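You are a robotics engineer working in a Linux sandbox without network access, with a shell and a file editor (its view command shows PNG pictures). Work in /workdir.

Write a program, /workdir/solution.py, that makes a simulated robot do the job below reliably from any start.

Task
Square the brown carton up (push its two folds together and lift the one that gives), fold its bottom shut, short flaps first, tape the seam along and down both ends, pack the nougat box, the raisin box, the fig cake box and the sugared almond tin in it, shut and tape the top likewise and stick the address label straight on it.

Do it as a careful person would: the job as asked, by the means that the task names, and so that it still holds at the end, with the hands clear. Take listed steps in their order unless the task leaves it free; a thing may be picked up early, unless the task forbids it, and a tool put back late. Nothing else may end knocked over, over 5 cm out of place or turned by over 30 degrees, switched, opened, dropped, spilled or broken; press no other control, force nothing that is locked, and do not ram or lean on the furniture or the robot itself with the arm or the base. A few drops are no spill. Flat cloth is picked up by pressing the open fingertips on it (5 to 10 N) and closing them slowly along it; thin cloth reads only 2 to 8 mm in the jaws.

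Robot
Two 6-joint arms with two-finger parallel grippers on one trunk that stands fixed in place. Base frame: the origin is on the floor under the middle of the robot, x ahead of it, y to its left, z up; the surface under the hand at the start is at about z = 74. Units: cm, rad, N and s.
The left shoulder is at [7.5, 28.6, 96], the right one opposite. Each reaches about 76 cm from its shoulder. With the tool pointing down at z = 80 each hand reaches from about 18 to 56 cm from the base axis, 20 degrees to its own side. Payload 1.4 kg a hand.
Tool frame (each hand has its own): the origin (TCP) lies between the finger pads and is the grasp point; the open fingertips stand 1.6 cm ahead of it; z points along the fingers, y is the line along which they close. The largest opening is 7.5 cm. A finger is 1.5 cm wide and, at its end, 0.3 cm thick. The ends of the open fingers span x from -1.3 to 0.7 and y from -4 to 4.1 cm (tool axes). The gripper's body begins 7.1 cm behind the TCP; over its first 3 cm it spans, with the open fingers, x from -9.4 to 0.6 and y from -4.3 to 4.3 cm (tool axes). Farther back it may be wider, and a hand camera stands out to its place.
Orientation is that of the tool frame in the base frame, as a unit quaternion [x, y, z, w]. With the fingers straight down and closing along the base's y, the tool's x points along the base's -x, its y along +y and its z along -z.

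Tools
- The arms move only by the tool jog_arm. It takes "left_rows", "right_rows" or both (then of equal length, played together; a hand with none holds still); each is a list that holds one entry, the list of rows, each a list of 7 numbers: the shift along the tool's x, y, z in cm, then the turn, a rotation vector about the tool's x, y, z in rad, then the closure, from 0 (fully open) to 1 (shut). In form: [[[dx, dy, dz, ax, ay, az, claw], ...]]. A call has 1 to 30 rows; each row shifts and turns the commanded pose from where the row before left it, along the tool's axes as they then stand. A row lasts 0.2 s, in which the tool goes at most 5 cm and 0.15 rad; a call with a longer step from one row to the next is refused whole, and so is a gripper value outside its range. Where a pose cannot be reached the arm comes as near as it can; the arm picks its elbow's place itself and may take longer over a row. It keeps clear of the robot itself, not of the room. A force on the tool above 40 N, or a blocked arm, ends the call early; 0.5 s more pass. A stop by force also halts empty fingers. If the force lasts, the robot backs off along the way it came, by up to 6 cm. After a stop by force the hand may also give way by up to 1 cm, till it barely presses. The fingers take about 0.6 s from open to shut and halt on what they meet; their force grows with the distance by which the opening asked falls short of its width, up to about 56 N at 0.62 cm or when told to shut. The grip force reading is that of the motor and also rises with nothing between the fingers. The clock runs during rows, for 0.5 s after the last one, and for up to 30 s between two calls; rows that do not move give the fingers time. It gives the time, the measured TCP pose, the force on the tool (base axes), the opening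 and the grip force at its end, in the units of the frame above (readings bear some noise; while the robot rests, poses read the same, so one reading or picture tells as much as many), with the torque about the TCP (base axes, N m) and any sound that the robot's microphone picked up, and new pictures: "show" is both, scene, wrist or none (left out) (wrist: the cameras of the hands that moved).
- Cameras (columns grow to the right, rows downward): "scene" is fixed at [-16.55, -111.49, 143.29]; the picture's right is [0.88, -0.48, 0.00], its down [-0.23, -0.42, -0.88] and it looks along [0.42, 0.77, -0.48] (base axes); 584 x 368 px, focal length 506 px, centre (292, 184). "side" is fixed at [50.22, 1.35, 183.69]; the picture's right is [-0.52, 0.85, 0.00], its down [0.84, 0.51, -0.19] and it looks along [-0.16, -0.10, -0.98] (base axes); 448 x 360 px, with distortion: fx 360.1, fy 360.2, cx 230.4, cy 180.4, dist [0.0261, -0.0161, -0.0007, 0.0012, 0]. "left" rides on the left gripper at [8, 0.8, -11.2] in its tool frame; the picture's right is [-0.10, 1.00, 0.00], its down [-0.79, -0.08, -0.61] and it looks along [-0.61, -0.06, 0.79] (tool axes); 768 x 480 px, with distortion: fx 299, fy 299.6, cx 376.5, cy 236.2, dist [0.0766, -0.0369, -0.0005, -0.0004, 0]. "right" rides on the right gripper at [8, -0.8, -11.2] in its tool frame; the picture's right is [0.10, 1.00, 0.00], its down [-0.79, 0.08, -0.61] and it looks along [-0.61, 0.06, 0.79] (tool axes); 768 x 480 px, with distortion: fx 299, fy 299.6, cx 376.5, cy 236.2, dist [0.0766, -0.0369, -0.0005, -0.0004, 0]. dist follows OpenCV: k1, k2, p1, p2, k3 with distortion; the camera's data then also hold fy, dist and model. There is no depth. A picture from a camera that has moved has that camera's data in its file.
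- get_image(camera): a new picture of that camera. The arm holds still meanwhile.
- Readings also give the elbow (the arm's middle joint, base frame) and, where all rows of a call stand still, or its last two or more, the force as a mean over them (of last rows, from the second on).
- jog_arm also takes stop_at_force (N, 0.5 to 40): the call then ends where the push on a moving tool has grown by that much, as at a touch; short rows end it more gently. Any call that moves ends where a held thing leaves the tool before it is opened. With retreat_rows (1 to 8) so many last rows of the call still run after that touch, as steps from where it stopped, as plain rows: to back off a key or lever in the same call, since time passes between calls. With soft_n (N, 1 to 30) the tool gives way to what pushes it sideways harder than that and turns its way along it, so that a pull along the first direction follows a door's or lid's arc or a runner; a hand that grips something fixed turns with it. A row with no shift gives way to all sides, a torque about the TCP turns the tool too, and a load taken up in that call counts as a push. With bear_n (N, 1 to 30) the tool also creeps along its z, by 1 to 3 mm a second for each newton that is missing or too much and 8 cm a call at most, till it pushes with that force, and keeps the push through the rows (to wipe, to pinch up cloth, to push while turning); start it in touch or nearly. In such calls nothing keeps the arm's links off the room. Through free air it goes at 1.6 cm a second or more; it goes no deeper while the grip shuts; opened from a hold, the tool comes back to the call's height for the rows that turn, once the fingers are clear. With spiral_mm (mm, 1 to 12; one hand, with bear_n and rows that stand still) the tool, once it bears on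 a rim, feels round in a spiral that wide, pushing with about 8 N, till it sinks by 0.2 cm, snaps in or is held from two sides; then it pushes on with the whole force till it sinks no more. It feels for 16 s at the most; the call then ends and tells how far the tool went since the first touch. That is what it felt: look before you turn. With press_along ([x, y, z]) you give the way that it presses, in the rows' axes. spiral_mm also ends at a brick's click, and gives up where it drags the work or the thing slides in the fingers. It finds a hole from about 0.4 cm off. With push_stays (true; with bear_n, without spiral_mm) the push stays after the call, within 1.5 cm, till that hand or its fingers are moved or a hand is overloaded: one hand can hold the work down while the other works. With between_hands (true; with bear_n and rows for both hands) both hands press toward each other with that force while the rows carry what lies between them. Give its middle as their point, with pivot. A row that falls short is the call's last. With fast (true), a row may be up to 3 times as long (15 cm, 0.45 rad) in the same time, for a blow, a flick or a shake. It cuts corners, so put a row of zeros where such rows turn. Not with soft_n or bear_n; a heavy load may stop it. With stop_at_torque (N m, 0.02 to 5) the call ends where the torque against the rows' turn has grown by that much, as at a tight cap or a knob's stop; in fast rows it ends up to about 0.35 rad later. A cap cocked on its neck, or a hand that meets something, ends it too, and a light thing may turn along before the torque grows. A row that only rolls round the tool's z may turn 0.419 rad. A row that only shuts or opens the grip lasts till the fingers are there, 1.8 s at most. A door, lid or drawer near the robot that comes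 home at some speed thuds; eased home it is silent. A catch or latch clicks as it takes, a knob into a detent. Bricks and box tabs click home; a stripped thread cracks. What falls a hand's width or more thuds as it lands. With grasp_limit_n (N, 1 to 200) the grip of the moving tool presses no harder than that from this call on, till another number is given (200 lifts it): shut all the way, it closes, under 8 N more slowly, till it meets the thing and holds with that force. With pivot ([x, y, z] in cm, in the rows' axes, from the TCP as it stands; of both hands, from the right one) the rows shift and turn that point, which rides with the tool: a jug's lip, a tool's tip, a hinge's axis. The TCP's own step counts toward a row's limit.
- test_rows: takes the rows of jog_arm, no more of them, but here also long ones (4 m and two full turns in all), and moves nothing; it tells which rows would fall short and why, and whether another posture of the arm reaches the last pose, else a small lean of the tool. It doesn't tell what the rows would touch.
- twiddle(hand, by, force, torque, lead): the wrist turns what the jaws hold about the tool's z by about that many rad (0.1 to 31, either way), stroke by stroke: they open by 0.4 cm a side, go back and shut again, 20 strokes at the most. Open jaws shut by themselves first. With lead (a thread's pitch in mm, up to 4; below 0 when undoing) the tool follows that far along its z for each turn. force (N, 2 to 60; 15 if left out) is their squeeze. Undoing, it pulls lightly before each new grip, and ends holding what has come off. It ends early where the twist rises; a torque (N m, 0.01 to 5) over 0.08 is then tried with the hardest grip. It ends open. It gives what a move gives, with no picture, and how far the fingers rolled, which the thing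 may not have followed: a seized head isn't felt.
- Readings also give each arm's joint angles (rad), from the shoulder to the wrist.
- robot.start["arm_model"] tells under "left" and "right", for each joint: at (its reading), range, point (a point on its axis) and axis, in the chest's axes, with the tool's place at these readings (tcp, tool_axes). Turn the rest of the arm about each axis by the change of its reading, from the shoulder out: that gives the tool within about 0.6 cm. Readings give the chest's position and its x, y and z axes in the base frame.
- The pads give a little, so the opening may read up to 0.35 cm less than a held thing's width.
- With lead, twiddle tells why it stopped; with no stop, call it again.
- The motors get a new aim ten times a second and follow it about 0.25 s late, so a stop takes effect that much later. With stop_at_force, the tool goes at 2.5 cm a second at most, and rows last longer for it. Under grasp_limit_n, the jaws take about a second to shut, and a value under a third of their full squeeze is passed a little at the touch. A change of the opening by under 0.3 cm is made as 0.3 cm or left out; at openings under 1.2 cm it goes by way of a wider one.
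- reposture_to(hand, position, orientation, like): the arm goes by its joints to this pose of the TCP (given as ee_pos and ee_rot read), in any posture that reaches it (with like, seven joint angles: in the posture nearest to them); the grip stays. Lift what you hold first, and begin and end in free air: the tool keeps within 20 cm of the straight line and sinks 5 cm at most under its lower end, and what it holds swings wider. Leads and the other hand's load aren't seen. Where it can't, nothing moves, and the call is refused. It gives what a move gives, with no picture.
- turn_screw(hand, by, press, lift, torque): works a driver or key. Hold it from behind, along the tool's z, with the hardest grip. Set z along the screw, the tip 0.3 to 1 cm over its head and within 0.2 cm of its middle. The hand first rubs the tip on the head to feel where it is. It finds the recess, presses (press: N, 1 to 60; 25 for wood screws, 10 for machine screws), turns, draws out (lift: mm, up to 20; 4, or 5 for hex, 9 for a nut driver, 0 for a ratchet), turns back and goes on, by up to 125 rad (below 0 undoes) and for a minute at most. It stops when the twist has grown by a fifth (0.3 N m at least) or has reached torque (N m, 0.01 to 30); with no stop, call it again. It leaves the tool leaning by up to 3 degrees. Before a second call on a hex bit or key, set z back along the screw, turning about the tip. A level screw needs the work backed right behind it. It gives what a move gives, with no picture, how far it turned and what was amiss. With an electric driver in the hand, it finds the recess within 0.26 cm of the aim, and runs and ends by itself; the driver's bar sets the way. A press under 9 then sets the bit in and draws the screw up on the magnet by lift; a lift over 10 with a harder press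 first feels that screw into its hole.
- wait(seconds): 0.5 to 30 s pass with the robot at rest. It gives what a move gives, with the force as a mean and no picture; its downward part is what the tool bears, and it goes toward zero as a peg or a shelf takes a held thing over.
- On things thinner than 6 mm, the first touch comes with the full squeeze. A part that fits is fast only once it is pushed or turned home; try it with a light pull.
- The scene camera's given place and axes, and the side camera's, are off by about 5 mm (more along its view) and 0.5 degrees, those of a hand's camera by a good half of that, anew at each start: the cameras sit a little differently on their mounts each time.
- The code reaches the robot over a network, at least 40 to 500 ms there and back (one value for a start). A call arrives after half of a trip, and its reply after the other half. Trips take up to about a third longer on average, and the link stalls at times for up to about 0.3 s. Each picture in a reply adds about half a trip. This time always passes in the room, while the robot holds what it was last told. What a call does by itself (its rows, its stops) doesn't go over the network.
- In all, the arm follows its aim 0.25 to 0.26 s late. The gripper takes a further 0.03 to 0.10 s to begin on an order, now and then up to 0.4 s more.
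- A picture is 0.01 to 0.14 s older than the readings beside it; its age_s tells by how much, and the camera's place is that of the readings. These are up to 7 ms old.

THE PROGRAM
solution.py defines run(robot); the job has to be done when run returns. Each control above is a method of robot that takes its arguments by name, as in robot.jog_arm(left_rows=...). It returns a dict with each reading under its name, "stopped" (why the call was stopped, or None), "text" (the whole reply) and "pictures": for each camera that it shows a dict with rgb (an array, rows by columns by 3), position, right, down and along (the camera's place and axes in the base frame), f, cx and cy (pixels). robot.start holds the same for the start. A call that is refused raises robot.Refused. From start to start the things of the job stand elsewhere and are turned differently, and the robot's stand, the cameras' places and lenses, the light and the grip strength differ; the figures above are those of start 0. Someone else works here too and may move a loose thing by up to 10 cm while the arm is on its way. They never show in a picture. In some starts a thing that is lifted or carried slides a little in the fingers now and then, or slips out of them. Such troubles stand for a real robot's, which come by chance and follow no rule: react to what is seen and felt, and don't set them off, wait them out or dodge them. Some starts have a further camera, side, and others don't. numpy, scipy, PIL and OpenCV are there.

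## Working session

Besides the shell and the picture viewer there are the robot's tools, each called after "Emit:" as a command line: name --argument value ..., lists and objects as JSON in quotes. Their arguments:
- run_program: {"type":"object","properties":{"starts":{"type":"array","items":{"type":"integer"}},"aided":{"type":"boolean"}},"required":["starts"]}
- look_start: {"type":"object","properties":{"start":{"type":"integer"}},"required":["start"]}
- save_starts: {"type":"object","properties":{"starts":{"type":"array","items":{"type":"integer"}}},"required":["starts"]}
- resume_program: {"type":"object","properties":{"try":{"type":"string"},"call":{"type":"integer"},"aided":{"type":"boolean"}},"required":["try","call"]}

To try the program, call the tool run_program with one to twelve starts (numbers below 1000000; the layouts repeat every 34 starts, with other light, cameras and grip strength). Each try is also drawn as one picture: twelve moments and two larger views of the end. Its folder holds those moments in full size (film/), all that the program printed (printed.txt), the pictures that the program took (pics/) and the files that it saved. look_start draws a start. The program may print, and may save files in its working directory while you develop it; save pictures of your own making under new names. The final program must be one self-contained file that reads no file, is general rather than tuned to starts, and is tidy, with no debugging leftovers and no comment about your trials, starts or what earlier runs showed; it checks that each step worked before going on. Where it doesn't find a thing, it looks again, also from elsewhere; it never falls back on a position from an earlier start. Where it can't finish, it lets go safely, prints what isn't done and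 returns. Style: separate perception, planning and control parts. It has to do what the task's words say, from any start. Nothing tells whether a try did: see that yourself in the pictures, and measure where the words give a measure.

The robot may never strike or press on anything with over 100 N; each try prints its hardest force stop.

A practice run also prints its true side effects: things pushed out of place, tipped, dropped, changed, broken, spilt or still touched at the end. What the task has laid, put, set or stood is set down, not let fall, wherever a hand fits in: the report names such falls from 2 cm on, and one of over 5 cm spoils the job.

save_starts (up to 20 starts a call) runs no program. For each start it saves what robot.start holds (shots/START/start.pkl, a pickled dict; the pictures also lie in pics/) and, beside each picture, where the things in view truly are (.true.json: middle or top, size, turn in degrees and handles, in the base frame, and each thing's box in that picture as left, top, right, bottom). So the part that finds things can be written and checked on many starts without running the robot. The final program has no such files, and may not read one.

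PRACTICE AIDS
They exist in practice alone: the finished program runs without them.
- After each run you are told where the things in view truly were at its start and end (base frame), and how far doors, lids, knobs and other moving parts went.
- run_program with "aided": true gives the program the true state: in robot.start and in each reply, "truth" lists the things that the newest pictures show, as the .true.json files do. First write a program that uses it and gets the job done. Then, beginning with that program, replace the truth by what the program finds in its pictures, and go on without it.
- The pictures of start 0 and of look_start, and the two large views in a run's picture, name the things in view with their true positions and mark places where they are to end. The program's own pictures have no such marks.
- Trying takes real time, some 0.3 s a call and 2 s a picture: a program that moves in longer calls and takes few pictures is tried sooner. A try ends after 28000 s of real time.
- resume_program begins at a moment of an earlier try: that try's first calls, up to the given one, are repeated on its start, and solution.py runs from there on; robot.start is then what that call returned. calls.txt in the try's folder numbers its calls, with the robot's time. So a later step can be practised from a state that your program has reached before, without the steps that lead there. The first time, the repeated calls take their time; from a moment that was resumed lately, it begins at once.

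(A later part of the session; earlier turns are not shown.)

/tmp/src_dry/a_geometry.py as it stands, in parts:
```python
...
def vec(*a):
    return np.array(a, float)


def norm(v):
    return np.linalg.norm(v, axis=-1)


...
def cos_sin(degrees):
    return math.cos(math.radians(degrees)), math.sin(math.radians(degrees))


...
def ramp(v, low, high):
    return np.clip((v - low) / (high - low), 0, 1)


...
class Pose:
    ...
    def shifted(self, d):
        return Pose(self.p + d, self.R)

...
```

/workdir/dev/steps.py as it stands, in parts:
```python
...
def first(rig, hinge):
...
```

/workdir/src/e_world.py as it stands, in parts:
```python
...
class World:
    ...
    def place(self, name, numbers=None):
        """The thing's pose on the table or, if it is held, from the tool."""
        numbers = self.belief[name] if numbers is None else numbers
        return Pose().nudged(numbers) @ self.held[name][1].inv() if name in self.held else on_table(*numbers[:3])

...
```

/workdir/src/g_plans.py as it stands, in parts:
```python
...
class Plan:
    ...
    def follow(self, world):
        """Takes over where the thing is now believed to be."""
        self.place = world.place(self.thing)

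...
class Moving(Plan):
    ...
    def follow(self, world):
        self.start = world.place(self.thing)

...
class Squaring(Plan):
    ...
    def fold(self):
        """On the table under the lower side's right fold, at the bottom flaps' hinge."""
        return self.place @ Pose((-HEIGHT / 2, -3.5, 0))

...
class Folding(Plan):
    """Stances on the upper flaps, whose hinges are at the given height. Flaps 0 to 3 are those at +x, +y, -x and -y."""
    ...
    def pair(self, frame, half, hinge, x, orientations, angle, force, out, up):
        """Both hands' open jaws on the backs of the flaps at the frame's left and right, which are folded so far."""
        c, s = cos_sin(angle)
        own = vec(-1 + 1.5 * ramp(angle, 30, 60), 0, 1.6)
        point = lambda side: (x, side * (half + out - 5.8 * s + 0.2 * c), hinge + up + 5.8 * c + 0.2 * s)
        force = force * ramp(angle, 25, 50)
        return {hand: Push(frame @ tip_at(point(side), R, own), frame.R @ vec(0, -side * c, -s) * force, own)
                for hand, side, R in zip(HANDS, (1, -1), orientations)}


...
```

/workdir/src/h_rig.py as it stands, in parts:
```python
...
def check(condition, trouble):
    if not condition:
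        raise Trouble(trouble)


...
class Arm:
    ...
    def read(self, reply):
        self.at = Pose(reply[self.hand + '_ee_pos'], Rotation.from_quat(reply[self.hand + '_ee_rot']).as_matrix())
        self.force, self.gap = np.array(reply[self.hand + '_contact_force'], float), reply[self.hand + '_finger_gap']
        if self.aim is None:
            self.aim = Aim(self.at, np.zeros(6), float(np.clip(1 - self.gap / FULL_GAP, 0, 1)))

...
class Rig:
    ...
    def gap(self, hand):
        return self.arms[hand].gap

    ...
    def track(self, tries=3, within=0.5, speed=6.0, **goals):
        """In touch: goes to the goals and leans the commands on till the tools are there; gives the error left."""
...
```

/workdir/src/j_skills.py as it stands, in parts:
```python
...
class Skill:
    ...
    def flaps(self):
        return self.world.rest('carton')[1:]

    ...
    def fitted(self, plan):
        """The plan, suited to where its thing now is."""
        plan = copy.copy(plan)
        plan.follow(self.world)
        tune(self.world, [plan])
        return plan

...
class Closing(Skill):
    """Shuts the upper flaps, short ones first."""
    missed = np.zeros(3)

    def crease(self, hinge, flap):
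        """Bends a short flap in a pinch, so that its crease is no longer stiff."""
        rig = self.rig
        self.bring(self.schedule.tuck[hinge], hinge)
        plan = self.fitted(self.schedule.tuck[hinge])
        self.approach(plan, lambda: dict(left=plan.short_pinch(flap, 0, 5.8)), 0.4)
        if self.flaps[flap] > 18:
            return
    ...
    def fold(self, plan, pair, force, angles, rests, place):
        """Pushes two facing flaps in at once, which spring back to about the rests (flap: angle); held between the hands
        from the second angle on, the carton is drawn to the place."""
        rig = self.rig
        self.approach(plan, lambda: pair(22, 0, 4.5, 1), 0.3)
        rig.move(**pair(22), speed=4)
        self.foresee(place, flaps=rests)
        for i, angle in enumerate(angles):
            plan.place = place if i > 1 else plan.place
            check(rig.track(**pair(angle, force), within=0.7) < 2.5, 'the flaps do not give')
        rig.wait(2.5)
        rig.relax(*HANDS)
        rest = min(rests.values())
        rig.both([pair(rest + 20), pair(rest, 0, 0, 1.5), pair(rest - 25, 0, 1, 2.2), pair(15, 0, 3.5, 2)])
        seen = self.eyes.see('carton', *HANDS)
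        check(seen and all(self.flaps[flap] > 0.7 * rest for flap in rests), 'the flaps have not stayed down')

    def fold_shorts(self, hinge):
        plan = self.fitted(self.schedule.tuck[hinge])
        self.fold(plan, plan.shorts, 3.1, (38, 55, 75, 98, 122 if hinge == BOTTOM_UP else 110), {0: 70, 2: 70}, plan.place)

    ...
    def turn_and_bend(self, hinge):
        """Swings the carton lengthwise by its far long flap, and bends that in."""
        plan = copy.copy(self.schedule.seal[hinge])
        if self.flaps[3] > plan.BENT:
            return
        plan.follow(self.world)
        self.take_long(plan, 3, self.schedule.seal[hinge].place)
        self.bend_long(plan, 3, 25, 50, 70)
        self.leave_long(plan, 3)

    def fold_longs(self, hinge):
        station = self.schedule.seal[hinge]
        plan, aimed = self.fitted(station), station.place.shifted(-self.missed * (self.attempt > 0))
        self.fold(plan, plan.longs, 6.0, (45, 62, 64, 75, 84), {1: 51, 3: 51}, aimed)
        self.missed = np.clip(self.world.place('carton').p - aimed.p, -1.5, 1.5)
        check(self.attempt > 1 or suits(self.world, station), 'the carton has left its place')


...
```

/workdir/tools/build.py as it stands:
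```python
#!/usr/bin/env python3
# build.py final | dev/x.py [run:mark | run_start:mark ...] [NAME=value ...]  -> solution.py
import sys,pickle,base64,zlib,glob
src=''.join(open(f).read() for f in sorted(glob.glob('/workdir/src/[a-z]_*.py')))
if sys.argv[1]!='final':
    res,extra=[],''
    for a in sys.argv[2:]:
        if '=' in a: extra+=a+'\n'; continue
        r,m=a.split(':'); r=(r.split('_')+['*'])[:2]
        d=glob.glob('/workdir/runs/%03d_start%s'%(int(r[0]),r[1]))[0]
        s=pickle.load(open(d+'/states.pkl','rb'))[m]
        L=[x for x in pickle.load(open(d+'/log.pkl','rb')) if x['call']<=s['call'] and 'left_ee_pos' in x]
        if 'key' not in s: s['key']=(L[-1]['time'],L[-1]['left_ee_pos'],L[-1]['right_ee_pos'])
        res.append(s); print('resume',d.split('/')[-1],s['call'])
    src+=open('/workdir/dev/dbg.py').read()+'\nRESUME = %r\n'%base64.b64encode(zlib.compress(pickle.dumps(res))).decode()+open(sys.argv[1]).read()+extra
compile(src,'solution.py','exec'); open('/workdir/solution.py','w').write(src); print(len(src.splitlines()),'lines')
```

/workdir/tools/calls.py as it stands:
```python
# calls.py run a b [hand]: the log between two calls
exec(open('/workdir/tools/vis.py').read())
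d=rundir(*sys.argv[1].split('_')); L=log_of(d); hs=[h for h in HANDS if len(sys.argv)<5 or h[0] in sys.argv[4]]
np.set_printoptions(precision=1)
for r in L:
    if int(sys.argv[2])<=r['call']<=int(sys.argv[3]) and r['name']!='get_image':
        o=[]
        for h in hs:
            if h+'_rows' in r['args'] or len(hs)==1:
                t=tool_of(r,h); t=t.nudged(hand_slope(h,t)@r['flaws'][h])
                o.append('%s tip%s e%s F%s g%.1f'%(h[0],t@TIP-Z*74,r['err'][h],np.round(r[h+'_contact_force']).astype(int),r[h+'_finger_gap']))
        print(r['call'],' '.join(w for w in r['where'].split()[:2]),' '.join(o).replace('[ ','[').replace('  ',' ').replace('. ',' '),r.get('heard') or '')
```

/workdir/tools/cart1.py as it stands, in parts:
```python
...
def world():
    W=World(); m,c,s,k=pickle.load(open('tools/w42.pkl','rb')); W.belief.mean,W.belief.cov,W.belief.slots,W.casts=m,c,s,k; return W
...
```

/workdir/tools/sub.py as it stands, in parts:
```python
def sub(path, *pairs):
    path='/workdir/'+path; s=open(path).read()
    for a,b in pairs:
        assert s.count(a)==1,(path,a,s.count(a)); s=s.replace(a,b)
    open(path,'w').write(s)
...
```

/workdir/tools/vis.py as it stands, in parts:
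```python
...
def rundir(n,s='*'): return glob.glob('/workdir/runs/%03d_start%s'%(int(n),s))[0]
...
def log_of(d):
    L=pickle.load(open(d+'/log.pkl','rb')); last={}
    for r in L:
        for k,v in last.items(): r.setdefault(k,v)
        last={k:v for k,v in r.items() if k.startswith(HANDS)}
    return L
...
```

```bash
cd /workdir && python3 tools/calls.py 115 428 490 lr | cut -c1-190; cat src/b_arms.py src/c_shapes.py
```

```text
429 approach:2217 fold:2383 l tip[42.7 -7.8 23.1] e[0.1 -0.3 0 ] F[0 0 0] g5.3 r tip[40.2 -29.4 22.8] e[0.1 0.1 0.3] F[1 -1 0] g5.2 
430 approach:2217 fold:2383 l tip[42.9 -8.1 23.4] e[-0  0 -0.3] F[-1 0 0] g5.3 r tip[40.2 -29.3 22.8] e[0.2 0 0.2] F[0 0 1] g5.2 
431 approach:2217 fold:2383 l tip[43 -8.2 23.5] e[-0.1 0.1 -0.4] F[-1 1 0] g5.3 r tip[40.1 -29.3 22.9] e[0.2 -0  0.2] F[-1 1 -1] g5.2 
432 fold:2384 fold_longs:2455 l tip[42.2 -12.4 21.7] e[0.1 -0.1 0.4] F[-1 2 0] g5.3 r tip[40.9 -24.8 22.5] e[-0.1 -0.1 -0.4] F[2 -1 0] g5.2 
433 fold:2388 fold_longs:2455 l tip[41.6 -14.2 20.6] e[0.2 -0.7 0.8] F[-2 7 4] g5.3 r tip[40.7 -22.8 21.1] e[0.3 0.5 0.3] F[0 -5 3] g5.2 
434 fold:2388 fold_longs:2455 l tip[41.7 -14.3 20.5] e[0.2 -0.6 0.8] F[-1 8 2] g5.3 r tip[40.7 -22.7 20.9] e[0.2 0.4 0.5] F[1 -6 2] g5.2 
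435 fold:2388 fold_longs:2455 l tip[41.7 -14.4 20.5] e[0.2 -0.6 0.8] F[0 7 1] g5.3 r tip[40.7 -22.5 21 ] e[0.2 0.2 0.4] F[1 -4 0] g5.2 
436 fold:2388 fold_longs:2455 l tip[41.6 -15  20 ] e[-0.1 -1.5 0.5] F[1 6 6] g5.3 r tip[40.9 -21.3 20.4] e[0.1 0.6 0.1] F[0 -4 2] g5.2 
437 fold:2388 fold_longs:2455 l tip[41.8 -16.4 20.1] e[-0.3 -0.1 0.4] F[0 6 3] g5.2 r tip[40.8 -20.5 20.5] e[0.2 -0.2 0.1] F[2 -4 3] g5.2 
438 fold:2388 fold_longs:2455 l tip[41.9 -16.7 20.4] e[0  0.6 -0.1] F[0 7 6] g5.3 r tip[40.8 -19.9 20.5] e[0.6 -0.2 -0.1] F[-4 -4 6] g5.2 
439 fold:2388 fold_longs:2455 l tip[41.9 -16.5 20.3] e[-0 -0.1 -1 ] F[0 7 11] g5.2 r tip[40.9 -19.7 20.4] e[0.5 -0 -1 ] F[-4 -7 13] g5.3 
440 fold:2388 fold_longs:2455 l tip[41.9 -16.4 20.3] e[-0.1 -0.2 -0.9] F[-2 9 14] g5.3 r tip[41 -19.6 20.3] e[0.5 -0.1 -0.9] F[-8 -10 18] g5.3 
441 fold:2388 fold_longs:2455 l tip[41.9 -16.3 20.3] e[-0.1 -0.2 -0.9] F[0 10 16] g5.3 r tip[41 -19.6 20 ] e[0.4 -0.1 -0.6] F[-12 -10 20] g5.3 
442 fold:2388 fold_longs:2455 l tip[42.3 -16.1 20.2] e[-0.5 -0.7 -1.8] F[-4 13 19] g5.3 r tip[41.5 -19.4 19.8] e[0 -0.1 -1.4] F[-11 -13 26] g5.3 
443 fold:2388 fold_longs:2455 l tip[42.3 -16.1 20.2] e[-0.5 -0.7 -1.7] F[-4 18 23] g5.3 r tip[41.5 -19.3 19.8] e[-0 -0.2 -1.3] F[-14 -16 29] g5.3 
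444 fold:2388 fold_longs:2455 l tip[42.6 -15.7 20.7] e[0 0 0.] F[1 0 1] g5.3 r tip[41.3 -19  20.9] e[0 0 0.] F[-2 0 4] g5.2 
445 back_off:2181 insist:2163 l tip[42.6 -15.7 20.9] e[0 0 0.3] F[-1 0 -1] g5.3 
446 back_off:2182 insist:2163 l tip[42.6 -15.7 20.9] e[0 0.1 0.3] F[0 0 -1] g5.3 
447 back_off:2193 insist:2163 l tip[41.1 -12  26.2] e[0.4 0.5 0.8] F[-2 1 -2] g5.3 
448 back_off:2181 insist:2163 r tip[41.5 -19  21.1] e[-0.2 -0  0.3] F[-1 0 0] g5.2 
449 back_off:2182 insist:2163 r tip[41.5 -19  21.1] e[-0.2 -0  0.3] F[-1 0 2] g5.2 
450 back_off:2193 insist:2163 r tip[40 -23.4 25.6] e[-0.2 -0.1 1 ] F[0 0 -1] g5.2 
451 seek:2111 insist:2164 l tip[27.8 30.1 27.1] e[0.2 -0.1 -0.1] F[1 -1 2] g7.5 
452 seek:2111 insist:2164 l tip[27.9 30 26.9] e[0.1 -0  0.1] F[0 0 1] g7.5 
453 seek:2111 insist:2164 r tip[28.1 -38.2 27 ] e[-0.1 0.2 -0 ] F[0 0 -1] g7.5 
454 seek:2111 insist:2164 r tip[28 -38.1 27.1] e[0  0.1 -0.1] F[2 -1 1] g7.5 
459 approach:2212 fold:2383 r tip[40.1 -32.4 22.8] e[0.3 0 0.3] F[-1 1 0] g5.3 
460 approach:2212 fold:2383 l tip[42.9 -11.2 23 ] e[-0.1 0.1 0 ] F[-2 2 0] g5.3 
465 approach:2217 fold:2383 l tip[42.9 -11.2 23 ] e[-0.2 0.1 0 ] F[1 0 0] g5.3 r tip[40.1 -32.4 22.8] e[0.2 0 0.3] F[2 0 1] g5.3 
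466 approach:2217 fold:2383 l tip[42.9 -11.1 22.9] e[-0.1 0  0.2] F[1 -1 0] g5.3 r tip[40.1 -32.3 22.8] e[0.2 -0.1 0.3] F[0 0 -1] g5.3 
467 approach:2217 fold:2383 l tip[42.8 -11.1 22.6] e[-0 -0.1 0.4] F[2 -2 0] g5.3 r tip[40.2 -32.4 23.1] e[0 -0 -0.] F[0 0 -1] g5.3 
468 fold:2384 fold_longs:2455 l tip[42 -15.3 21.9] e[0.2 -0.2 0.2] F[-1 2 1] g5.3 r tip[40.8 -27.9 22.4] e[-0.1 -0 -0.3] F[1 -1 0] g5.3 
469 fold:2388 fold_longs:2455 l tip[41.3 -17.6 20.6] e[0.5 -0.5 0.8] F[-2 6 2] g5.3 r tip[40.8 -25.6 21 ] e[0.1 0.2 0.4] F[2 -5 2] g5.3 
470 fold:2388 fold_longs:2455 l tip[41.4 -17.6 20.5] e[0.4 -0.4 0.8] F[-2 6 3] g5.3 r tip[40.8 -25.6 21 ] e[0.1 0.2 0.4] F[1 -4 2] g5.3 
471 fold:2388 fold_longs:2455 l tip[41.4 -17.6 20.5] e[0.4 -0.4 0.9] F[-2 6 0] g5.3 r tip[40.8 -25.5 21 ] e[0.1 0.1 0.4] F[0 -3 1] g5.3 
472 fold:2388 fold_longs:2455 l tip[41.5 -18.1 20 ] e[0 -1.5 0.5] F[-4 9 4] g5.3 r tip[40.9 -24.6 20.3] e[0.1 0.8 0.3] F[1 -4 3] g5.3 
473 fold:2388 fold_longs:2455 l tip[41.8 -19.1 20.1] e[-0.3 -0.5 0.5] F[-1 9 2] g5.3 r tip[40.8 -23.8 20.4] e[0.2 0 0.2] F[1 -4 2] g5.3 
474 fold:2388 fold_longs:2455 l tip[41.7 -19.4 20.1] e[-0.3 -0.2 0.4] F[-1 6 2] g5.3 r tip[40.7 -23.7 20.4] e[0.3 -0.1 0.2] F[-1 -2 1] g5.3 
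475 fold:2388 fold_longs:2455 l tip[42 -17.2 20.5] e[-0.1 1.1 -0.2] F[4 0 3] g5.2 r tip[41.2 -20.2 20.9] e[0.2 0 -0.5] F[1 -5 7] g5.3 
476 fold:2388 fold_longs:2455 l tip[42 -16.9 20.5] e[-0  0.8 -0.2] F[4 -3 2] g5.2 r tip[41.3 -19.9 20.9] e[0.2 -0.2 -0.5] F[0 -3 7] g5.3 
477 fold:2388 fold_longs:2455 l tip[41.7 -16.6 20.5] e[0.2 0.5 -0.1] F[2 -2 2] g5.3 r tip[41.4 -19.7 21 ] e[0.1 -0.4 -0.5] F[-2 -2 6] g5.3 
478 fold:2388 fold_longs:2455 l tip[41.7 -16.3 20 ] e[0.2 -0.3 -0.7] F[-1 5 10] g5.3 r tip[41.5 -19.5 20.5] e[0 -0.3 -1.1] F[-4 -4 16] g5.3 
479 fold:2388 fold_longs:2455 l tip[41.8 -16.1 20 ] e[0.1 -0.4 -0.6] F[-2 6 9] g5.3 r tip[41.5 -19.3 20.5] e[0 -0.4 -1.2] F[-3 -4 19] g5.3 
480 fold:2388 fold_longs:2455 l tip[41.8 -16.1 20 ] e[0.1 -0.5 -0.6] F[-2 9 10] g5.3 r tip[41.5 -19.2 20.4] e[-0 -0.5 -1 ] F[-5 -4 21] g5.3 
481 fold:2388 fold_longs:2455 l tip[41.9 -15.9 19.8] e[-0 -0.9 -1.3] F[-3 13 17] g5.3 r tip[41.5 -19  20 ] e[0 -0.6 -1.5] F[-7 -6 27] g5.3 
482 fold:2388 fold_longs:2455 l tip[41.9 -15.9 19.8] e[-0 -0.9 -1.3] F[-5 16 17] g5.3 r tip[41.5 -18.9 20 ] e[0.1 -0.6 -1.5] F[-8 -7 30] g5.3 
483 fold:2388 fold_longs:2455 l tip[41.9 -15.9 19.8] e[0 -0.8 -1.3] F[-5 17 20] g5.3 r tip[41.5 -18.8 20 ] e[0 -0.7 -1.5] F[-11 -7 34] g5.3 
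484 fold:2389 fold_longs:2455  
485 fold:2392 fold_longs:2455 l tip[43.4 -7.9 24.1] e[-0.1 0.1 0.2] F[1 -2 -1] g5.3 r tip[40.6 -28.5 24 ] e[0.1 0 0.2] F[-2 2 -1] g5.3 
490 back_off:2181 insist:2163 l tip[43.5 -8 24.5] e[-0.1 0.1 0.1] F[-2 1 0] g5.3 


# ======================================================================================================================
# The arms' build
# ======================================================================================================================
ARM_BASE = {'left': vec(6, 30, 96), 'right': vec(6, -30, 96)}
UPPER_ARM, FOREARM, FOREARM_BEND = 26.4, math.hypot(24.5, 6.0), math.atan2(6.0, 24.5)
JOINT_LOW = vec(-2.58, -1.53, 0.04, -1.53, -1.53, -2.05)
JOINT_HIGH = vec(2.58, 2.05, 3.05, 1.53, 1.53, 2.05)
JOINT_STIFFNESS = vec(80, 80, 80, 10, 10, 10) * 100
WRIST = vec(-4.4, 0, -16.63)
TIP = vec(-0.25, 0, 1.6)
FULL_GAP = 7.5


def solve_arm(hand, pose):
    """Joint angles (yaw, three pitches, side swing, roll) for a tool pose, and its margin to full stretch (dm)."""
    base = ARM_BASE[hand]
    wrist = pose @ WRIST
    yaw = math.atan2(wrist[1] - base[1], wrist[0] - base[0])
    c, s = math.cos(yaw), math.sin(yaw)
    M = np.array([[c, s, 0], [-s, c, 0], [0, 0, 1]]) @ pose.R * (-1, 1, -1)
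    pitch, roll = math.atan2(M[0, 2], M[2, 2]), math.atan2(M[1, 0], M[1, 1])
    swing = -math.asin(min(max(M[1, 2], -1), 1))
    r = math.hypot(*(wrist - base)[:2]) - 2 + 7.4 * math.sin(pitch)
    h = wrist[2] - base[2] + 7.4 * math.cos(pitch)
    span = math.hypot(r, h)
    bend = math.acos(min(max((span ** 2 - UPPER_ARM ** 2 - FOREARM ** 2) / (2 * UPPER_ARM * FOREARM), -1), 0.997))
    lean = math.atan2(r, h) - math.atan2(FOREARM * math.sin(bend), UPPER_ARM + FOREARM * math.cos(bend))
    elbow = bend + FOREARM_BEND
    q = vec(yaw, lean, elbow, (pitch - lean - elbow + 2 * math.pi) % (2 * math.pi) - math.pi, swing, roll)
    return q, (UPPER_ARM + FOREARM - span) / 10


def joint_axes(hand, q):
    """Axes of the six joints, a point on each, and the tool's pose."""
    R = from_rotvec(Z * q[0])
    side, out = R[:, 1], R[:, 0]
    shoulder = ARM_BASE[hand] + 2 * out
    elbow = shoulder + UPPER_ARM * (out * math.sin(q[1]) + Z * math.cos(q[1]))
    a = q[1] + q[2] - FOREARM_BEND
    joint4 = elbow + FOREARM * (out * math.sin(a) + Z * math.cos(a))
    R = R @ from_rotvec(Y * (q[1] + q[2] + q[3] - math.pi))
    wrist, swing_axis = joint4 - 7.4 * R[:, 2], R[:, 0]
    R = R @ from_rotvec(X * q[4]) @ from_rotvec(Z * q[5])
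    return (np.array([Z, side, side, side, swing_axis, R[:, 2]]),
            np.array([ARM_BASE[hand], shoulder, elbow, joint4, wrist, wrist]), Pose(wrist, R * (-1, 1, -1)) @ Pose(-WRIST))


def tool_pose(hand, q):
    return joint_axes(hand, q)[2]


def within_reach(hand, pose):
    """The pose itself, or one near it that the joints can take."""
    q, stretch = solve_arm(hand, pose)
    kept = np.clip(q, JOINT_LOW + 0.005, JOINT_HIGH - 0.005)
    return pose if stretch > 0.004 and (kept == q).all() else tool_pose(hand, kept)


def turns(axis, angles):
    """Rotation matrices about a base axis (0, 1 or 2) for many angles."""
    i, j = (axis + 1) % 3, (axis + 2) % 3
    R = np.zeros((len(angles), 3, 3))
    R[:, axis, axis], R[:, i, i], R[:, j, j] = 1, np.cos(angles), np.cos(angles)
    R[:, j, i], R[:, i, j] = np.sin(angles), -np.sin(angles)
    return R


def hand_balls(gap):
    """Balls (x, y, z, radius, in tool axes) that cover the gripper and, last, its camera."""
    finger = [(-0.25, 0.15, 1.1, 0.6), (-0.4, 0.3, -0.3, 0.9), (-2, 0.3, -0.6, 0.7), (-0.6, 0.6, -2.6, 1.1),
              (-3.6, 0.6, -2.6, 1.0), (-0.7, 1.0, -5.2, 1.3), (-3.5, 1.0, -5.2, 1.3), (-6, 0.9, -4.7, 1.2), (-8.4, 1.0, -6, 1.2)]
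    body = [(x, y, -8.3, 1.7) for x in (-0.9, -4.4, -7.9) for y in (-2.9, 0, 2.9)]
    rest = [(-4.4, 0, -12, 3.1), (0.5, 0, -12.3, 1.2), (4.2, 0, -12.3, 1.2), (8.4, 0, -12, 2.1)]
    fingers = [(x, side * (y + gap / 2), z, r) for x, y, z, r in finger for side in (1, -1)]
    return np.array([(-4.4, 0, -10, 3.0)] + fingers + body + rest, float)


def arm_balls(hand, q, own):
    """Centres (n, m, 3) and radii (m) of balls that cover what rides on the tool and the arm, for n postures."""
    q = np.atleast_2d(q)
    R = turns(2, q[:, 0])
    out = R[:, :, 0]
    way = lambda a: out * np.sin(a)[:, None] + Z * np.cos(a)[:, None]
    elbow = ARM_BASE[hand] + 2 * out + UPPER_ARM * way(q[:, 1])
    joint4 = elbow + FOREARM * way(q[:, 1] + q[:, 2] - FOREARM_BEND)
    R = R @ turns(1, q[:, 1:4].sum(1) - math.pi)
    wrist = joint4 - 7.4 * R[:, :, 2]
    links = [wrist, wrist + 5.6 * R[:, :, 0], joint4, 0.7 * joint4 + 0.3 * elbow, 0.4 * joint4 + 0.6 * elbow, elbow]
    R = R @ turns(0, q[:, 4]) @ turns(2, q[:, 5]) * (-1, 1, -1)
    tool = wrist[:, None] + (own[:, :3] - WRIST) @ R.transpose(0, 2, 1)
    return np.concatenate([tool, np.stack(links, 1)], 1), np.r_[own[:, 3], 4.2, 4.2, 5.2, 3.6, 3.8, 5.0]


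def arm_blocks(hand, tool, gap):
    """Blocks that cover an arm, for what it hides in a picture."""
    _, shoulder, elbow, joint4, wrist, _ = joint_axes(hand, solve_arm(hand, tool)[0])[1]
    links = [(ARM_BASE[hand] - 10 * Z, shoulder, 9), (shoulder, elbow, 9), (elbow, joint4, 9), (joint4, wrist, 9),
             (wrist, tool @ vec(-4.4, 0, -11), 7)]
    blocks = [Block(Pose((a + b) / 2, aim(b - a, X + 0.1 * Y)), (d, d, norm(b - a) + 6), form=DRUM) for a, b, d in links]
    parts = [((-4.4, 0, -8.2), (10.4, 10.4, 3.2))]
    for x, z, wide, thick, long in ((-0.6, 0.4, 2.4, 0.9, 2.6), (-1.6, -2, 4.4, 1.7, 2.4), (-3.8, -5, 9, 2.7, 3.8)):
        parts += [((x, side * (gap + thick - 0.1) / 2, z), (wide, thick, long)) for side in (1, -1)]
    return blocks + [Block(tool @ Pose(at), size) for at, size in parts]


# ======================================================================================================================
# The things' shapes
# ======================================================================================================================
LENGTH, WIDTH, HEIGHT, FLAP, BOARD = 22.0, 15.0, 9.6, 7.5, 0.35
HINGE_DROP = 0.4
TIN = 'sugared almond tin'
GOODS = {'nougat box': ((13.0, 5.2, 2.4), 'red'), 'fig cake box': ((8.0, 5.0, 3.0), 'green'),
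         'raisin box': ((8.5, 5.0, 3.6), 'purple'), TIN: ((5.2, 5.2, 5.8), 'tin')}
LABEL, FEEDER_HEIGHT = (11.4, 7.6), 7.5
BOTTOM_UP, TOP_UP = 17.15, 9.95
LONG_WALL, SHORT_WALL = (WIDTH + BOARD) / 2, (LENGTH + BOARD) / 2
GUN_ROLLER, HANDLE_Y, HANDLE_WIDTH = Pose((10.1, -5.7, 2.9)), 3.05, 2.2


def rim(blocks):
    """Points along the blocks' edges."""
    t = np.linspace(0, 1, 6)[:, None, None]
    return np.vstack([b.pose @ ((b.form[2][:, 0] * t + b.form[2][:, 1] * (1 - t)) * b.half).reshape(-1, 3) for b in blocks])


def carton_blocks(middle, shear=0.0, upper=(0, 0, 0, 0), lower=(0, 0, 0, 0)):
    """Walls and flaps about the carton's middle (x along it); flaps at +x, +y, -x and -y, their angles inward."""
    c, s = cos_sin(shear)
    blocks = []
    for i in range(4):
        long = i % 2
        spine = Pose(vec(-s, c, 0) * WIDTH / 2, rot(Z, 90)) if long else Pose(X * LENGTH / 2, rot(Z, shear))
        wall = middle.spun(180 * (i // 2)) @ spine @ Pose(X * BOARD / 2)
        span, height = (LENGTH, HEIGHT) if long else (WIDTH, HEIGHT - 2 * HINGE_DROP)
        blocks.append(Block(wall, (BOARD, span, height), 'brown'))
        for side, angles in ((1, upper), (-1, lower)):
            hinge = wall @ Pose(Z * side * height / 2, rot(Y, -side * angles[i]))
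            blocks.append(Block(hinge @ Pose(Z * side * FLAP / 2), (BOARD, span - (0 if long else 1.0), FLAP), 'brown'))
    return blocks


def lying_carton(place, shear=88.0):
    """The carton on a long wall, x along its folds; the place is the middle of the flat one."""
    c, s = cos_sin(shear)
    return carton_blocks(place @ Pose((0, (WIDTH - WIDTH * s) / 2, BOARD + WIDTH * c / 2), np.array([Z, X, Y])), shear)


def standing_carton(hinge, place, shear, *flaps):
    """The carton with its upper flaps' hinges at that height: on its open top flaps, or on its shut bottom."""
    return carton_blocks(place @ Pose(Z * (hinge - HEIGHT / 2)), shear, flaps, [90 * (hinge == TOP_UP)] * 4)


def toppled_carton(place):
    """The carton on a short wall, with its shut bottom toward +x."""
    return carton_blocks(place @ Pose(Z * (SHORT_WALL + BOARD / 2), rot(Y, -90)), lower=[90] * 4)


def goods_blocks(name, foot):
    size, paint = GOODS[name]
    return [Block(foot @ Pose(Z * size[2] / 2), size, paint, DRUM if paint == 'tin' else BOX)]


def label_blocks(height, foot):
    return [Block(foot @ Pose(Z * height), (*LABEL, 0.02), 'white')]


def feeder_blocks(foot):
    """The feeder with its label, from the table under the label's middle; the label comes out along -x."""
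    return [*label_blocks(FEEDER_HEIGHT, foot), Block(foot @ Pose((2.95, 0, 3.8)), (10.9, 11.7, 7.1), 'dark')]


def gun_blocks(foot):
    """The tape gun, from the table under its reel: x from the handle to the roller, y to the blade's side."""
    reel, roller = foot @ Pose(Z * GUN_ROLLER.p[2]), foot @ GUN_ROLLER
    return [Block(reel, (10.4, 10.4, 4.8), 'reel', DRUM), Block(reel @ Pose(Z * 2.5), (7.15, 7.15, 0.3), 'red', DRUM),
            Block(roller @ Pose((-22.4, HANDLE_Y, 0)), (12.8, 1.95, 2.75), 'red'), Block(roller @ Pose((-0.6, 0.8, 0)), (3.6, 4.2, 5.4))]


def table_blocks(corner):
    """The table's top from its near left corner on, with covers on its far and right sides, which are not looked for."""
    return [Block(corner @ Pose((22, -52, -0.2)), (44, 104, 0.4), 'wood'),
            Block(corner @ Pose((44, -52, -0.2)), (2, 106, 0.9)), Block(corner @ Pose((22, -104, -0.2)), (46, 2, 0.9))]


def poster_blocks(foot):
    """The instruction board, from the middle of its lower edge."""
    return [Block(foot @ Pose(R=rot(Y, -60.8)) @ Pose((15.1, 0, -0.1)), (30.2, 42.3, 0.3), 'paper')]
```

```bash
cd /workdir && for r in 112 113; do grep -A4 -E ">> fold the (long|short)" runs/${r}_*/trace.txt | grep -E "see|>>|TROUBLE" | cut -c1-210 | sed 's/.*TRUE/   TRUE/' ; done; python3 - <<'E'
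exec(open('/workdir/tools/vis.py').read())
for n in (112,113,115):
    L=log_of(rundir(n))
    last=None
    for r in L:
        w=r['where'].split()
        if w and w[0].startswith('fold:') and r['name']=='jog_arm':
            key=w[1].split(':')[0]
            if key!=last: print(); print(n,key,r['call'],end=': ')
            last=key
            print('%.0f/%.0f'%(norm(r['left_contact_force']),norm(r['right_contact_force'])),end=' ')
        elif w and 'fold' not in r['where']: last=None
E
```

```text
#216 >> fold the short bottom flaps
   TRUE [41.6 -2.8 86.4] yaw 67 sh -3 up[25 0 25 -0] low[0 1 -0 nan] 0s
   TRUE [40.7 -1.5 86.4] yaw 70 sh 2 up[75 -1 69 -1] low[0 nan -0 nan] 0s
#241 >> bend one long bottom flap in
#297 >> fold the long bottom flaps
   TRUE [42.8 -10 86.4] yaw 1 sh -2 up[87 28 88 36] low[nan 0 nan 1] 0s
   TRUE [42.7 -10.4 86.4] yaw 1 sh -1 up[88 50 88 51] low[nan -0 nan 2] 0s
#321 >> tape the bottom
#649 >> fold the short top flaps
   TRUE [41.6 -1.7 79 ] yaw -124 sh 1 up[26 -0 26 -1] low[90 nan 90 nan] 0s
   TRUE [41.6 -1.7 79 ] yaw -124 sh 1 up[64 -0 65 -2] low[90 nan 90 90] 0s
#674 >> bend one long top flap in
#730 >> fold the long top flaps
   TRUE [46.5 -11.2 79 ] yaw 179 sh 0 up[86 37 86 35] low[nan 90 90 90] 0s
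   TRUE [46.4 -11.2 79 ] yaw 179 sh 0 up[87 50 87 47] low[nan 90 90 90] 0s
#756 >> tape the top
#241 >> fold the short bottom flaps
   TRUE [45.7 -0.2 86.4] yaw 68 sh -2 up[25 -0 25 -0] low[0 nan -0 nan] 0s
   TRUE [44.5 1.5 86.4] yaw 71 sh 2 up[76 -1 71 -1] low[0 nan -0 1] 0s
#267 >> bend one long bottom flap in
#320 >> fold the long bottom flaps
   TRUE [46.4 -14.3 86.4] yaw -4 sh -2 up[87 28 88 37] low[nan -0 nan 1] 0s
   TRUE [46.4 -15.9 86.4] yaw -5 sh -1 up[88 50 88 50] low[nan 0 nan 2] 0s
   TRUE [46.4 -15.9 86.4] yaw -5 sh -1 up[88 50 88 50] low[nan 0 nan 2]

112 fold_shorts 226: 2/2 4/4 7/8 7/5 6/4 7/3 5/4 5/3 3/2 5/4 2/2 
112 fold_longs 307: 2/2 8/6 8/7 7/5 12/9 8/5 8/8 11/10 13/12 1/1 
112 fold_shorts 659: 3/2 4/3 5/5 4/6 4/5 5/6 6/4 5/4 8/3 9/4 2/2 
112 fold_longs 740: 1/2 7/4 6/6 5/4 9/8 7/7 6/6 7/5 6/7 9/6 10/7 1/1 
113 fold_shorts 251: 2/2 4/4 6/7 7/6 6/5 9/5 8/3 5/3 5/2 4/4 4/3 2/2 
113 fold_longs 330: 2/2 6/5 8/5 6/4 10/7 9/6 9/4 6/3 9/8 8/8 2/2 
113 fold_longs 367: 3/2 6/3 3/2 3/2 3/4 5/3 5/3 3/5 6/6 8/7 1/1 
113 fold_longs 403: 2/1 5/4 4/2 2/2 4/4 5/3 4/3 4/4 5/4 6/5 1/1 
115 fold_shorts 356: 1/0 5/4 8/7 6/4 5/4 8/4 5/3 4/3 3/3 5/2 5/3 1/1 
115 fold_longs 432: 2/2 8/5 8/6 7/4 9/5 7/5 9/9 13/15 17/22 19/25 24/31 30/36 1/5 
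115 fold_longs 468: 2/2 7/5 7/5 7/3 11/5 9/5 7/2 5/9 5/7 3/7 11/17 11/20 14/22 21/29 23/32 27/36 3/3 
```

```bash
cd /workdir && python3 - <<'E'
exec(open('tools/sub.py').read())
sub('src/g_plans.py',
('''        """Both hands' open jaws on the backs of the flaps at the frame's left and right, which are folded so far."""
        c, s = cos_sin(angle)
        own = vec(-1 + 1.5 * ramp(angle, 30, 60), 0, 1.6)
        point = lambda side: (x, side * (half + out - 5.8 * s + 0.2 * c), hinge + up + 5.8 * c + 0.2 * s)
''','''        """Both hands' open jaws on the backs of the flaps at the frame's left and right, which are folded so far.
        The fingers' ends roll from one corner to the other, since slipping would drag the carton."""
        (c, s), rolled = cos_sin(angle), 1.5 * ramp(angle, 30, 60)
        own, radius = vec(rolled - 1, 0, 1.6), 6.4 - rolled
        point = lambda side: (x, side * (half + out - radius * s + 0.2 * c), hinge + up + radius * c + 0.2 * s)
'''))
sub('src/j_skills.py',
('''    """Shuts the upper flaps, short ones first."""
    missed = np.zeros(3)
''','''    """Shuts the upper flaps, short ones first."""
'''),
('''        from the second angle on, the carton is drawn to the place."""''','''        at the third angle, the carton is drawn to the place."""'''),
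('''            plan.place = place if i > 1 else plan.place
            check(rig.track(**pair(angle, force), within=0.7) < 2.5, 'the flaps do not give')
''','''            plan.place = place if i > 2 else plan.place
            error = rig.track(**pair(angle, force), within=0.7)
            check(error < 2.5 and all(norm(arm.force) < 21 for arm in rig.arms.values()), 'the flaps do not give')
'''),
('''plan.shorts, 3.1, (38''','''plan.shorts, 3.4, (38'''),
('''        """Swings the carton lengthwise by its far long flap, and bends that in."""
        plan = copy.copy(self.schedule.seal[hinge])
        if self.flaps[3] > plan.BENT:
            return
        plan.follow(self.world)
''','''        """Swings the carton lengthwise to its place by its far long flap, and bends that in."""
        plan = copy.copy(self.schedule.seal[hinge])
        if self.flaps[3] > plan.BENT and (self.world.place('carton').gap(plan.place) < vec(2.6, 0.2)).all():
            return
        plan.follow(self.world)
'''),
('''        station = self.schedule.seal[hinge]
        plan, aimed = self.fitted(station), station.place.shifted(-self.missed * (self.attempt > 0))
        self.fold(plan, plan.longs, 6.0, (45, 62, 64, 75, 84), {1: 51, 3: 51}, aimed)
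        self.missed = np.clip(self.world.place('carton').p - aimed.p, -1.5, 1.5)
''','''        self.turn_and_bend(hinge)
        station = self.schedule.seal[hinge]
        plan = self.fitted(station)
        self.fold(plan, plan.longs, 6.5, (45, 62, 74, 75, 84), {1: 51, 3: 51}, station.place)
'''))
E
python3 tools/build.py dev/x_job.py 115:6 STOP=None PATIENCE=5
```

```text
resume 115_start57 346
2940 lines
```

Emit:
resume_program --try "runs/115_start57" --call 346 --aided true

```text
start 57: the program ran to its end; ended at 894 s after 234 calls; force stops 0; side effects: pc gun is still touched; picture: runs/116_start57/film.png
truly, at the start (base frame, cm): brown carton middle [53.8, -28.9, 74.2], turned -104.0 degrees; nougat box middle [54.0, 15.5, 75.2], turned -61.0 degrees; brown carton inside top [49.7, -27.9, 81.8], turned -104.0 degrees; raisin box middle [42.2, -0.5, 75.8], turned -93.0 degrees; fig cake box middle [32.5, -3.1, 75.5], turned 179.0 degrees; sugared almond tin middle [46.4, -10.0, 76.9], turned -80.0 degrees; address label middle [59.8, -3.6, 81.5], turned -68.0 degrees; brown carton front bottom flap middle [45.4, -26.9, 74.2], turned to 0.0 degrees (shut 90.0, open 0.0); brown carton left bottom flap middle [46.6, -23.5, 74.8], turned to 0.0 degrees (shut 90.0, open 0.0); brown carton back bottom flap middle [41.9, -41.4, 75.1], turned to 0.0 degrees (shut 90.0, open 0.0); brown carton right bottom flap middle [41.4, -44.9, 74.4], turned to -0.0 degrees (shut 90.0, open 0.0); brown carton left wall middle [54.6, -25.5, 74.8], turned to 2.0 degrees (shut 90.0, open 0.0); brown carton back wall middle [50.2, -43.5, 75.1], turned to 178.0 degrees (shut 90.0, open 0.0); brown carton right wall middle [49.4, -46.9, 74.4],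 turned to 2.0 degrees (shut 90.0, open 0.0); brown carton left top flap middle [62.6, -27.5, 74.8], turned to 0.0 degrees (shut 90.0, open 0.0); brown carton front top flap middle [62.2, -31.0, 74.2], turned to 0.0 degrees (shut 90.0, open 0.0)
truly, at the end (base frame, cm): brown carton middle [51.7, -12.2, 86.4], turned 174.0 degrees; nougat box middle [54.0, 15.5, 75.2], turned -61.0 degrees; brown carton inside top [50.9, -19.9, 90.6], turned 174.0 degrees; raisin box middle [31.9, 21.9, 75.8], turned 0.0 degrees; fig cake box middle [31.0, 30.9, 75.5], turned 180.0 degrees; sugared almond tin middle [39.8, 29.8, 76.9], turned -34.0 degrees; address label middle [59.8, -3.6, 81.5], turned -68.0 degrees; red tape gun middle [32.7, -19.4, 140.8], turned 1.0 degrees
truly, parts that move: brown carton front bottom flap turns from 90 (shut) to 0 (open) degrees: 0 at the start, -6.6 to 90.2 on the way, 90.2 at the end; brown carton left bottom flap turns from 90 (shut) to 0 (open) degrees: 0 at the start, -0.2 to 130.6 on the way, 89.9 at the end; brown carton back bottom flap turns from 90 (shut) to 0 (open) degrees: 0 at the start, -6.8 to 90.3 on the way, 90.2 at the end; brown carton right bottom flap turns from 90 (shut) to 0 (open) degrees: -0 at the start, -1 to 115.4 on the way, 89.9 at the end; brown carton left wall turns from 90 (shut) to 0 (open) degrees: 2 at the start, 2 to 92.3 on the way, 89.6 at the end; brown carton back wall turns from 90 (shut) to 0 (open) degrees: 178 at the start, 87.7 to 178 on the way, 90.4 at the end; brown carton right wall turns from 90 (shut) to 0 (open) degrees: 2 at the start, 2 to 92.3 on the way, 89.6 at the end; brown carton left top flap turns from 90 (shut) to 0 (open) degrees: 0 at the start, 0 to 0 on the way, 0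 at the end
#549 TROUBLE the right hand cannot reach its place set_down:2491 put_back:2673 insist:2160 TRUE [50.8 -19.8 86.4] yaw -6 sh -0 up[90 90 90 90] low[nan -1 -0 nan]
#559 TROUBLE the right hand cannot reach its place set_down:2491 put_back:2673 insist:2160 TRUE [50.8 -19.9 86.4] yaw -6 sh -0 up[90 90 90 90] low[nan nan -0 nan]
#566 TROUBLE the right hand cannot reach its place set_down:2491 put_back:2673 insist:2160 TRUE [50.8 -19.8 86.4] yaw -6 sh -0 up[nan 90 90 90] low[nan nan nan nan]
#569 !! right row 3 (row 3: joint 4 at its end (1 is at the shoulder); short by 1.4 cm and 0.052 rad) back_off:2190 insist:2164 run:2933
#569 TROUBLE a hand fell short of its goal back_off:2190 insist:2164 run:2933 TRUE [50.8 -19.8 86.4] yaw -6 sh -0 up[nan 90 90 90] low[nan nan nan nan]
#573 TROUBLE the right hand cannot reach its place set_down:2491 put_back:2673 insist:2160 TRUE [50.8 -19.8 86.4] yaw -6 sh -0 up[nan 90 90 90] low[nan nan nan nan]
#580 TROUBLE the right hand cannot reach its place set_down:2491 put_back:2673 insist:2160 
#580 END 11 put the tape gun back Trouble('the right hand cannot reach its place') put_back:2673 set_down:2491 travel:2033 check:2899 check:1810
```

```bash
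cd /workdir && cut -c1-260 runs/116_start57/trace.txt | head -70
```

```text
#346 == mark 6 sim 0 real 159
#346 >> fold the short bottom flaps
#352 see carton lrss [36.1 0.2 66.5 -0.7 28 -1.2 25.2 0.2] -> [36 -0.1 67.3 -1.3 24 0 24.5 0 ] 127 0.81 TRUE [36.3 0 86.4] yaw 67 sh -1 up[25 -0 26 -0] low[0 1 -0 nan] 0s
#369 see carton lrss [36.1 0.2 66.5 -1.3 70 0 70 0 ] -> [35.4 1.4 70.5 0.9 75.2 1 64.9 0.3] 107 0.76 TRUE [35.6 1.7 86.4] yaw 72 sh 2 up[75 -1 66 -0] low[0 nan -0 1] 0s
#369 == mark 7 sim 588 real 200
#369 >> bend one long bottom flap in
#374 see carton rss [35.4 1.4 70.5 0.9 75.2 1 64.9 0.3] -> [35.5 1.4 70.5 2.4 75.1 -0 65.2 0.4] 89 0.74 TRUE [35.6 1.7 86.4] yaw 72 sh 2 up[75 -1 66 -0] low[nan 2 -0 1] 0s
#400 see carton rss [36.9 -0.1 68.3 2.4 86 37 86 0.4] -> [36.3 -0.1 68.2 -2.4 85.7 36.1 80.5 -0.2] 83 0.75 TRUE [36.4 0.2 86.4] yaw 69 sh -3 up[88 35 82 -1] low[0 nan -0 nan] 0s
#400 == mark 8 sim 638 real 291
#400 >> bend the other long bottom flap in
#405 see carton rss [36.3 -0.1 68.2 -2.4 85.7 36.1 80.5 -0.2] -> [36.3 -0.1 69.1 -2.5 86.5 36.3 81.8 -1 ] 95 0.80 TRUE [36.4 0.2 86.4] yaw 69 sh -3 up[88 35 82 -1] low[nan nan -0 -0] 0s
#421 see carton rss [43.8 -18.4 -7 -2.5 86 36.3 86 37 ] -> [43.7 -18.9 -7.1 -1.7 89.5 30.5 84.7 35.4] 118 0.86 TRUE [43.9 -18.6 86.4] yaw -7 sh -1 up[85 28 86 35] low[nan 0 -0 1] 0s
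#421 == mark 9 sim 673 real 353
#421 >> fold the long bottom flaps
#427 see carton lrss [43.7 -18.9 -7.1 -1.7 89.5 30.5 84.7 35.4] -> [43.7 -18.9 -7.1 -1.8 89.4 29.8 84.5 35.2] 124 0.86 TRUE [44 -18.6 86.4] yaw -7 sh -1 up[85 28 86 35] low[nan 0 nan 1] 0s
#448 see carton lrss [43.8 -18.4 -7 -1.8 89.4 51 84.5 51 ] -> [43.7 -19.1 -7.2 -1.8 89.5 53.2 83.9 51.1] 118 0.83 TRUE [44 -18.8 86.4] yaw -7 sh -0 up[87 52 87 51] low[nan 0 nan 2] 0s
#448 == mark 10 sim 710 real 403
#448 >> tape the bottom
#453 see gun rss [62.5 -62 0.5] -> [62.5 -62 0.7] 57 0.82 TRUE [59.3 -62.4 76.9] y1.0 t0 0s
#469 see gun rss [60.7 -61 -7.5] -> [60.6 -61.4 -8.3] 93 0.80 TRUE [57.2 -61.3 76.9] y-8.0 t0 0s
#484 see carton lrss [43.7 -19 -7.2 -1.8 89.5 53.2 83.9 51.1] -> [43.7 -19.1 -7.2 -2 86.4 53.1 85.3 51.4] 113 0.75 TRUE [44 -18.8 86.4] yaw -7 sh -0 up[87 52 87 51] low[nan nan -0 nan] gun [0.1 0.1 0 0.8 0.8 0.4] 33 0.55 0s
#497 heard rip
#503 see carton lrss [43.1 -19 -7.2 -2 90 88 90 88 ] -> [43.6 -19 -6.9 -1.6 90 87.9 89.9 87 ] 78 0.77 TRUE [43.9 -18.8 86.4] yaw -6 sh -0 up[90 89 90 90] low[nan nan -0 2] gun [0.2 0.1 -0.2 0.9 -0.5 -0.2] 30 0.51 0s
#507 heard rip
#508 heard rip
#509 heard rip
#514 see carton lrss [43.6 -19 -6.9 -1.6 90 88 90 88 ] -> [43.7 -19 -7 -0.5 90 87.8 89.8 86.9] 112 0.85 TRUE [43.9 -18.8 86.4] yaw -6 sh -0 up[90 90 90 90] low[nan 0 -0 2] gun [0.3 0.1 -0.3 1.1 -1.5 -0.6] 28 0.48 0s
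#515 heard rip, rip
#516 heard rip
#517 heard rip
#536 see carton lss [49.9 -19.8 -7 -0.5 90 88 90 88 ] -> [50 -19.8 -6.2 -1.3 90 87.6 90 89.1] 88 0.78 TRUE [50.3 -19.6 86.4] yaw -6 sh -0 up[90 90 90 90] low[nan -1 -0 3] 0s
#538 heard rip
#540 heard rip
#543 heard snap
#549 see carton lss [50.4 -19.8 -6.2 -1.3 90 87.6 90 89.1] -> [50.5 -20.1 -6.2 -1.5 89.9 87.5 90 87.4] 98 0.82 TRUE [50.8 -19.8 86.4] yaw -6 sh -0 up[90 90 90 90] low[nan -1 -0 nan] 0s
#549 == mark 11 sim 859 real 693
#549 >> put the tape gun back
#549 TROUBLE the right hand cannot reach its place set_down:2491 put_back:2673 insist:2160 TRUE [50.8 -19.8 86.4] yaw -6 sh -0 up[90 90 90 90] low[nan -1 -0 nan]
#549 RETRY after None
#559 see carton lss [50.5 -20.1 -6.2 -1.5 89.9 87.5 90 87.4] -> [50.5 -20.1 -6.2 -1.2 89.9 88.7 90 87 ] 110 0.84 TRUE [50.8 -19.9 86.4] yaw -6 sh -0 up[90 90 90 90] low[nan nan -0 nan] 0s
#559 TROUBLE the right hand cannot reach its place set_down:2491 put_back:2673 insist:2160 TRUE [50.8 -19.9 86.4] yaw -6 sh -0 up[90 90 90 90] low[nan nan -0 nan]
#559 RETRY after None
#566 see carton lss [50.5 -20.1 -6.2 -1.2 89.9 88.7 90 87 ] -> [50.5 -20.1 -6.2 -1.3 89.9 88.8 90 86.6] 113 0.85 TRUE [50.8 -19.8 86.4] yaw -6 sh -0 up[nan 90 90 90] low[nan nan nan nan] 0s
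#566 TROUBLE the right hand cannot reach its place set_down:2491 put_back:2673 insist:2160 TRUE [50.8 -19.8 86.4] yaw -6 sh -0 up[nan 90 90 90] low[nan nan nan nan]
#566 RETRY after None
#569 !! right row 3 (row 3: joint 4 at its end (1 is at the shoulder); short by 1.4 cm and 0.052 rad) back_off:2190 insist:2164 run:2933
#569 TROUBLE a hand fell short of its goal back_off:2190 insist:2164 run:2933 TRUE [50.8 -19.8 86.4] yaw -6 sh -0 up[nan 90 90 90] low[nan nan nan nan]
#573 see carton lss [50.5 -20.1 -6.2 -1.3 89.9 88.8 90 86.6] -> [50.5 -20.1 -6.3 -1.2 89.9 88.8 90 86.5] 115 0.87 TRUE [50.8 -19.8 86.4] yaw -6 sh -0 up[nan 90 90 90] low[nan nan nan nan] 0s
#573 TROUBLE the right hand cannot reach its place set_down:2491 put_back:2673 insist:2160 TRUE [50.8 -19.8 86.4] yaw -6 sh -0 up[nan 90 90 90] low[nan nan nan nan]
#573 RETRY after None
#580 see carton lss [50.5 -20.1 -6.3 -1.2 89.9 88.8 90 86.5] -> [50.5 -20.1 -6.2 -1.2 89.8 88.6 89.9 86.2] 118 0.89 0s
#580 TROUBLE the right hand cannot reach its place set_down:2491 put_back:2673 insist:2160 
#580 END 11 put the tape gun back Trouble('the right hand cannot reach its place') put_back:2673 set_down:2491 travel:2033 check:2899 check:1810
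#580 == mark end sim 894 real 760
```

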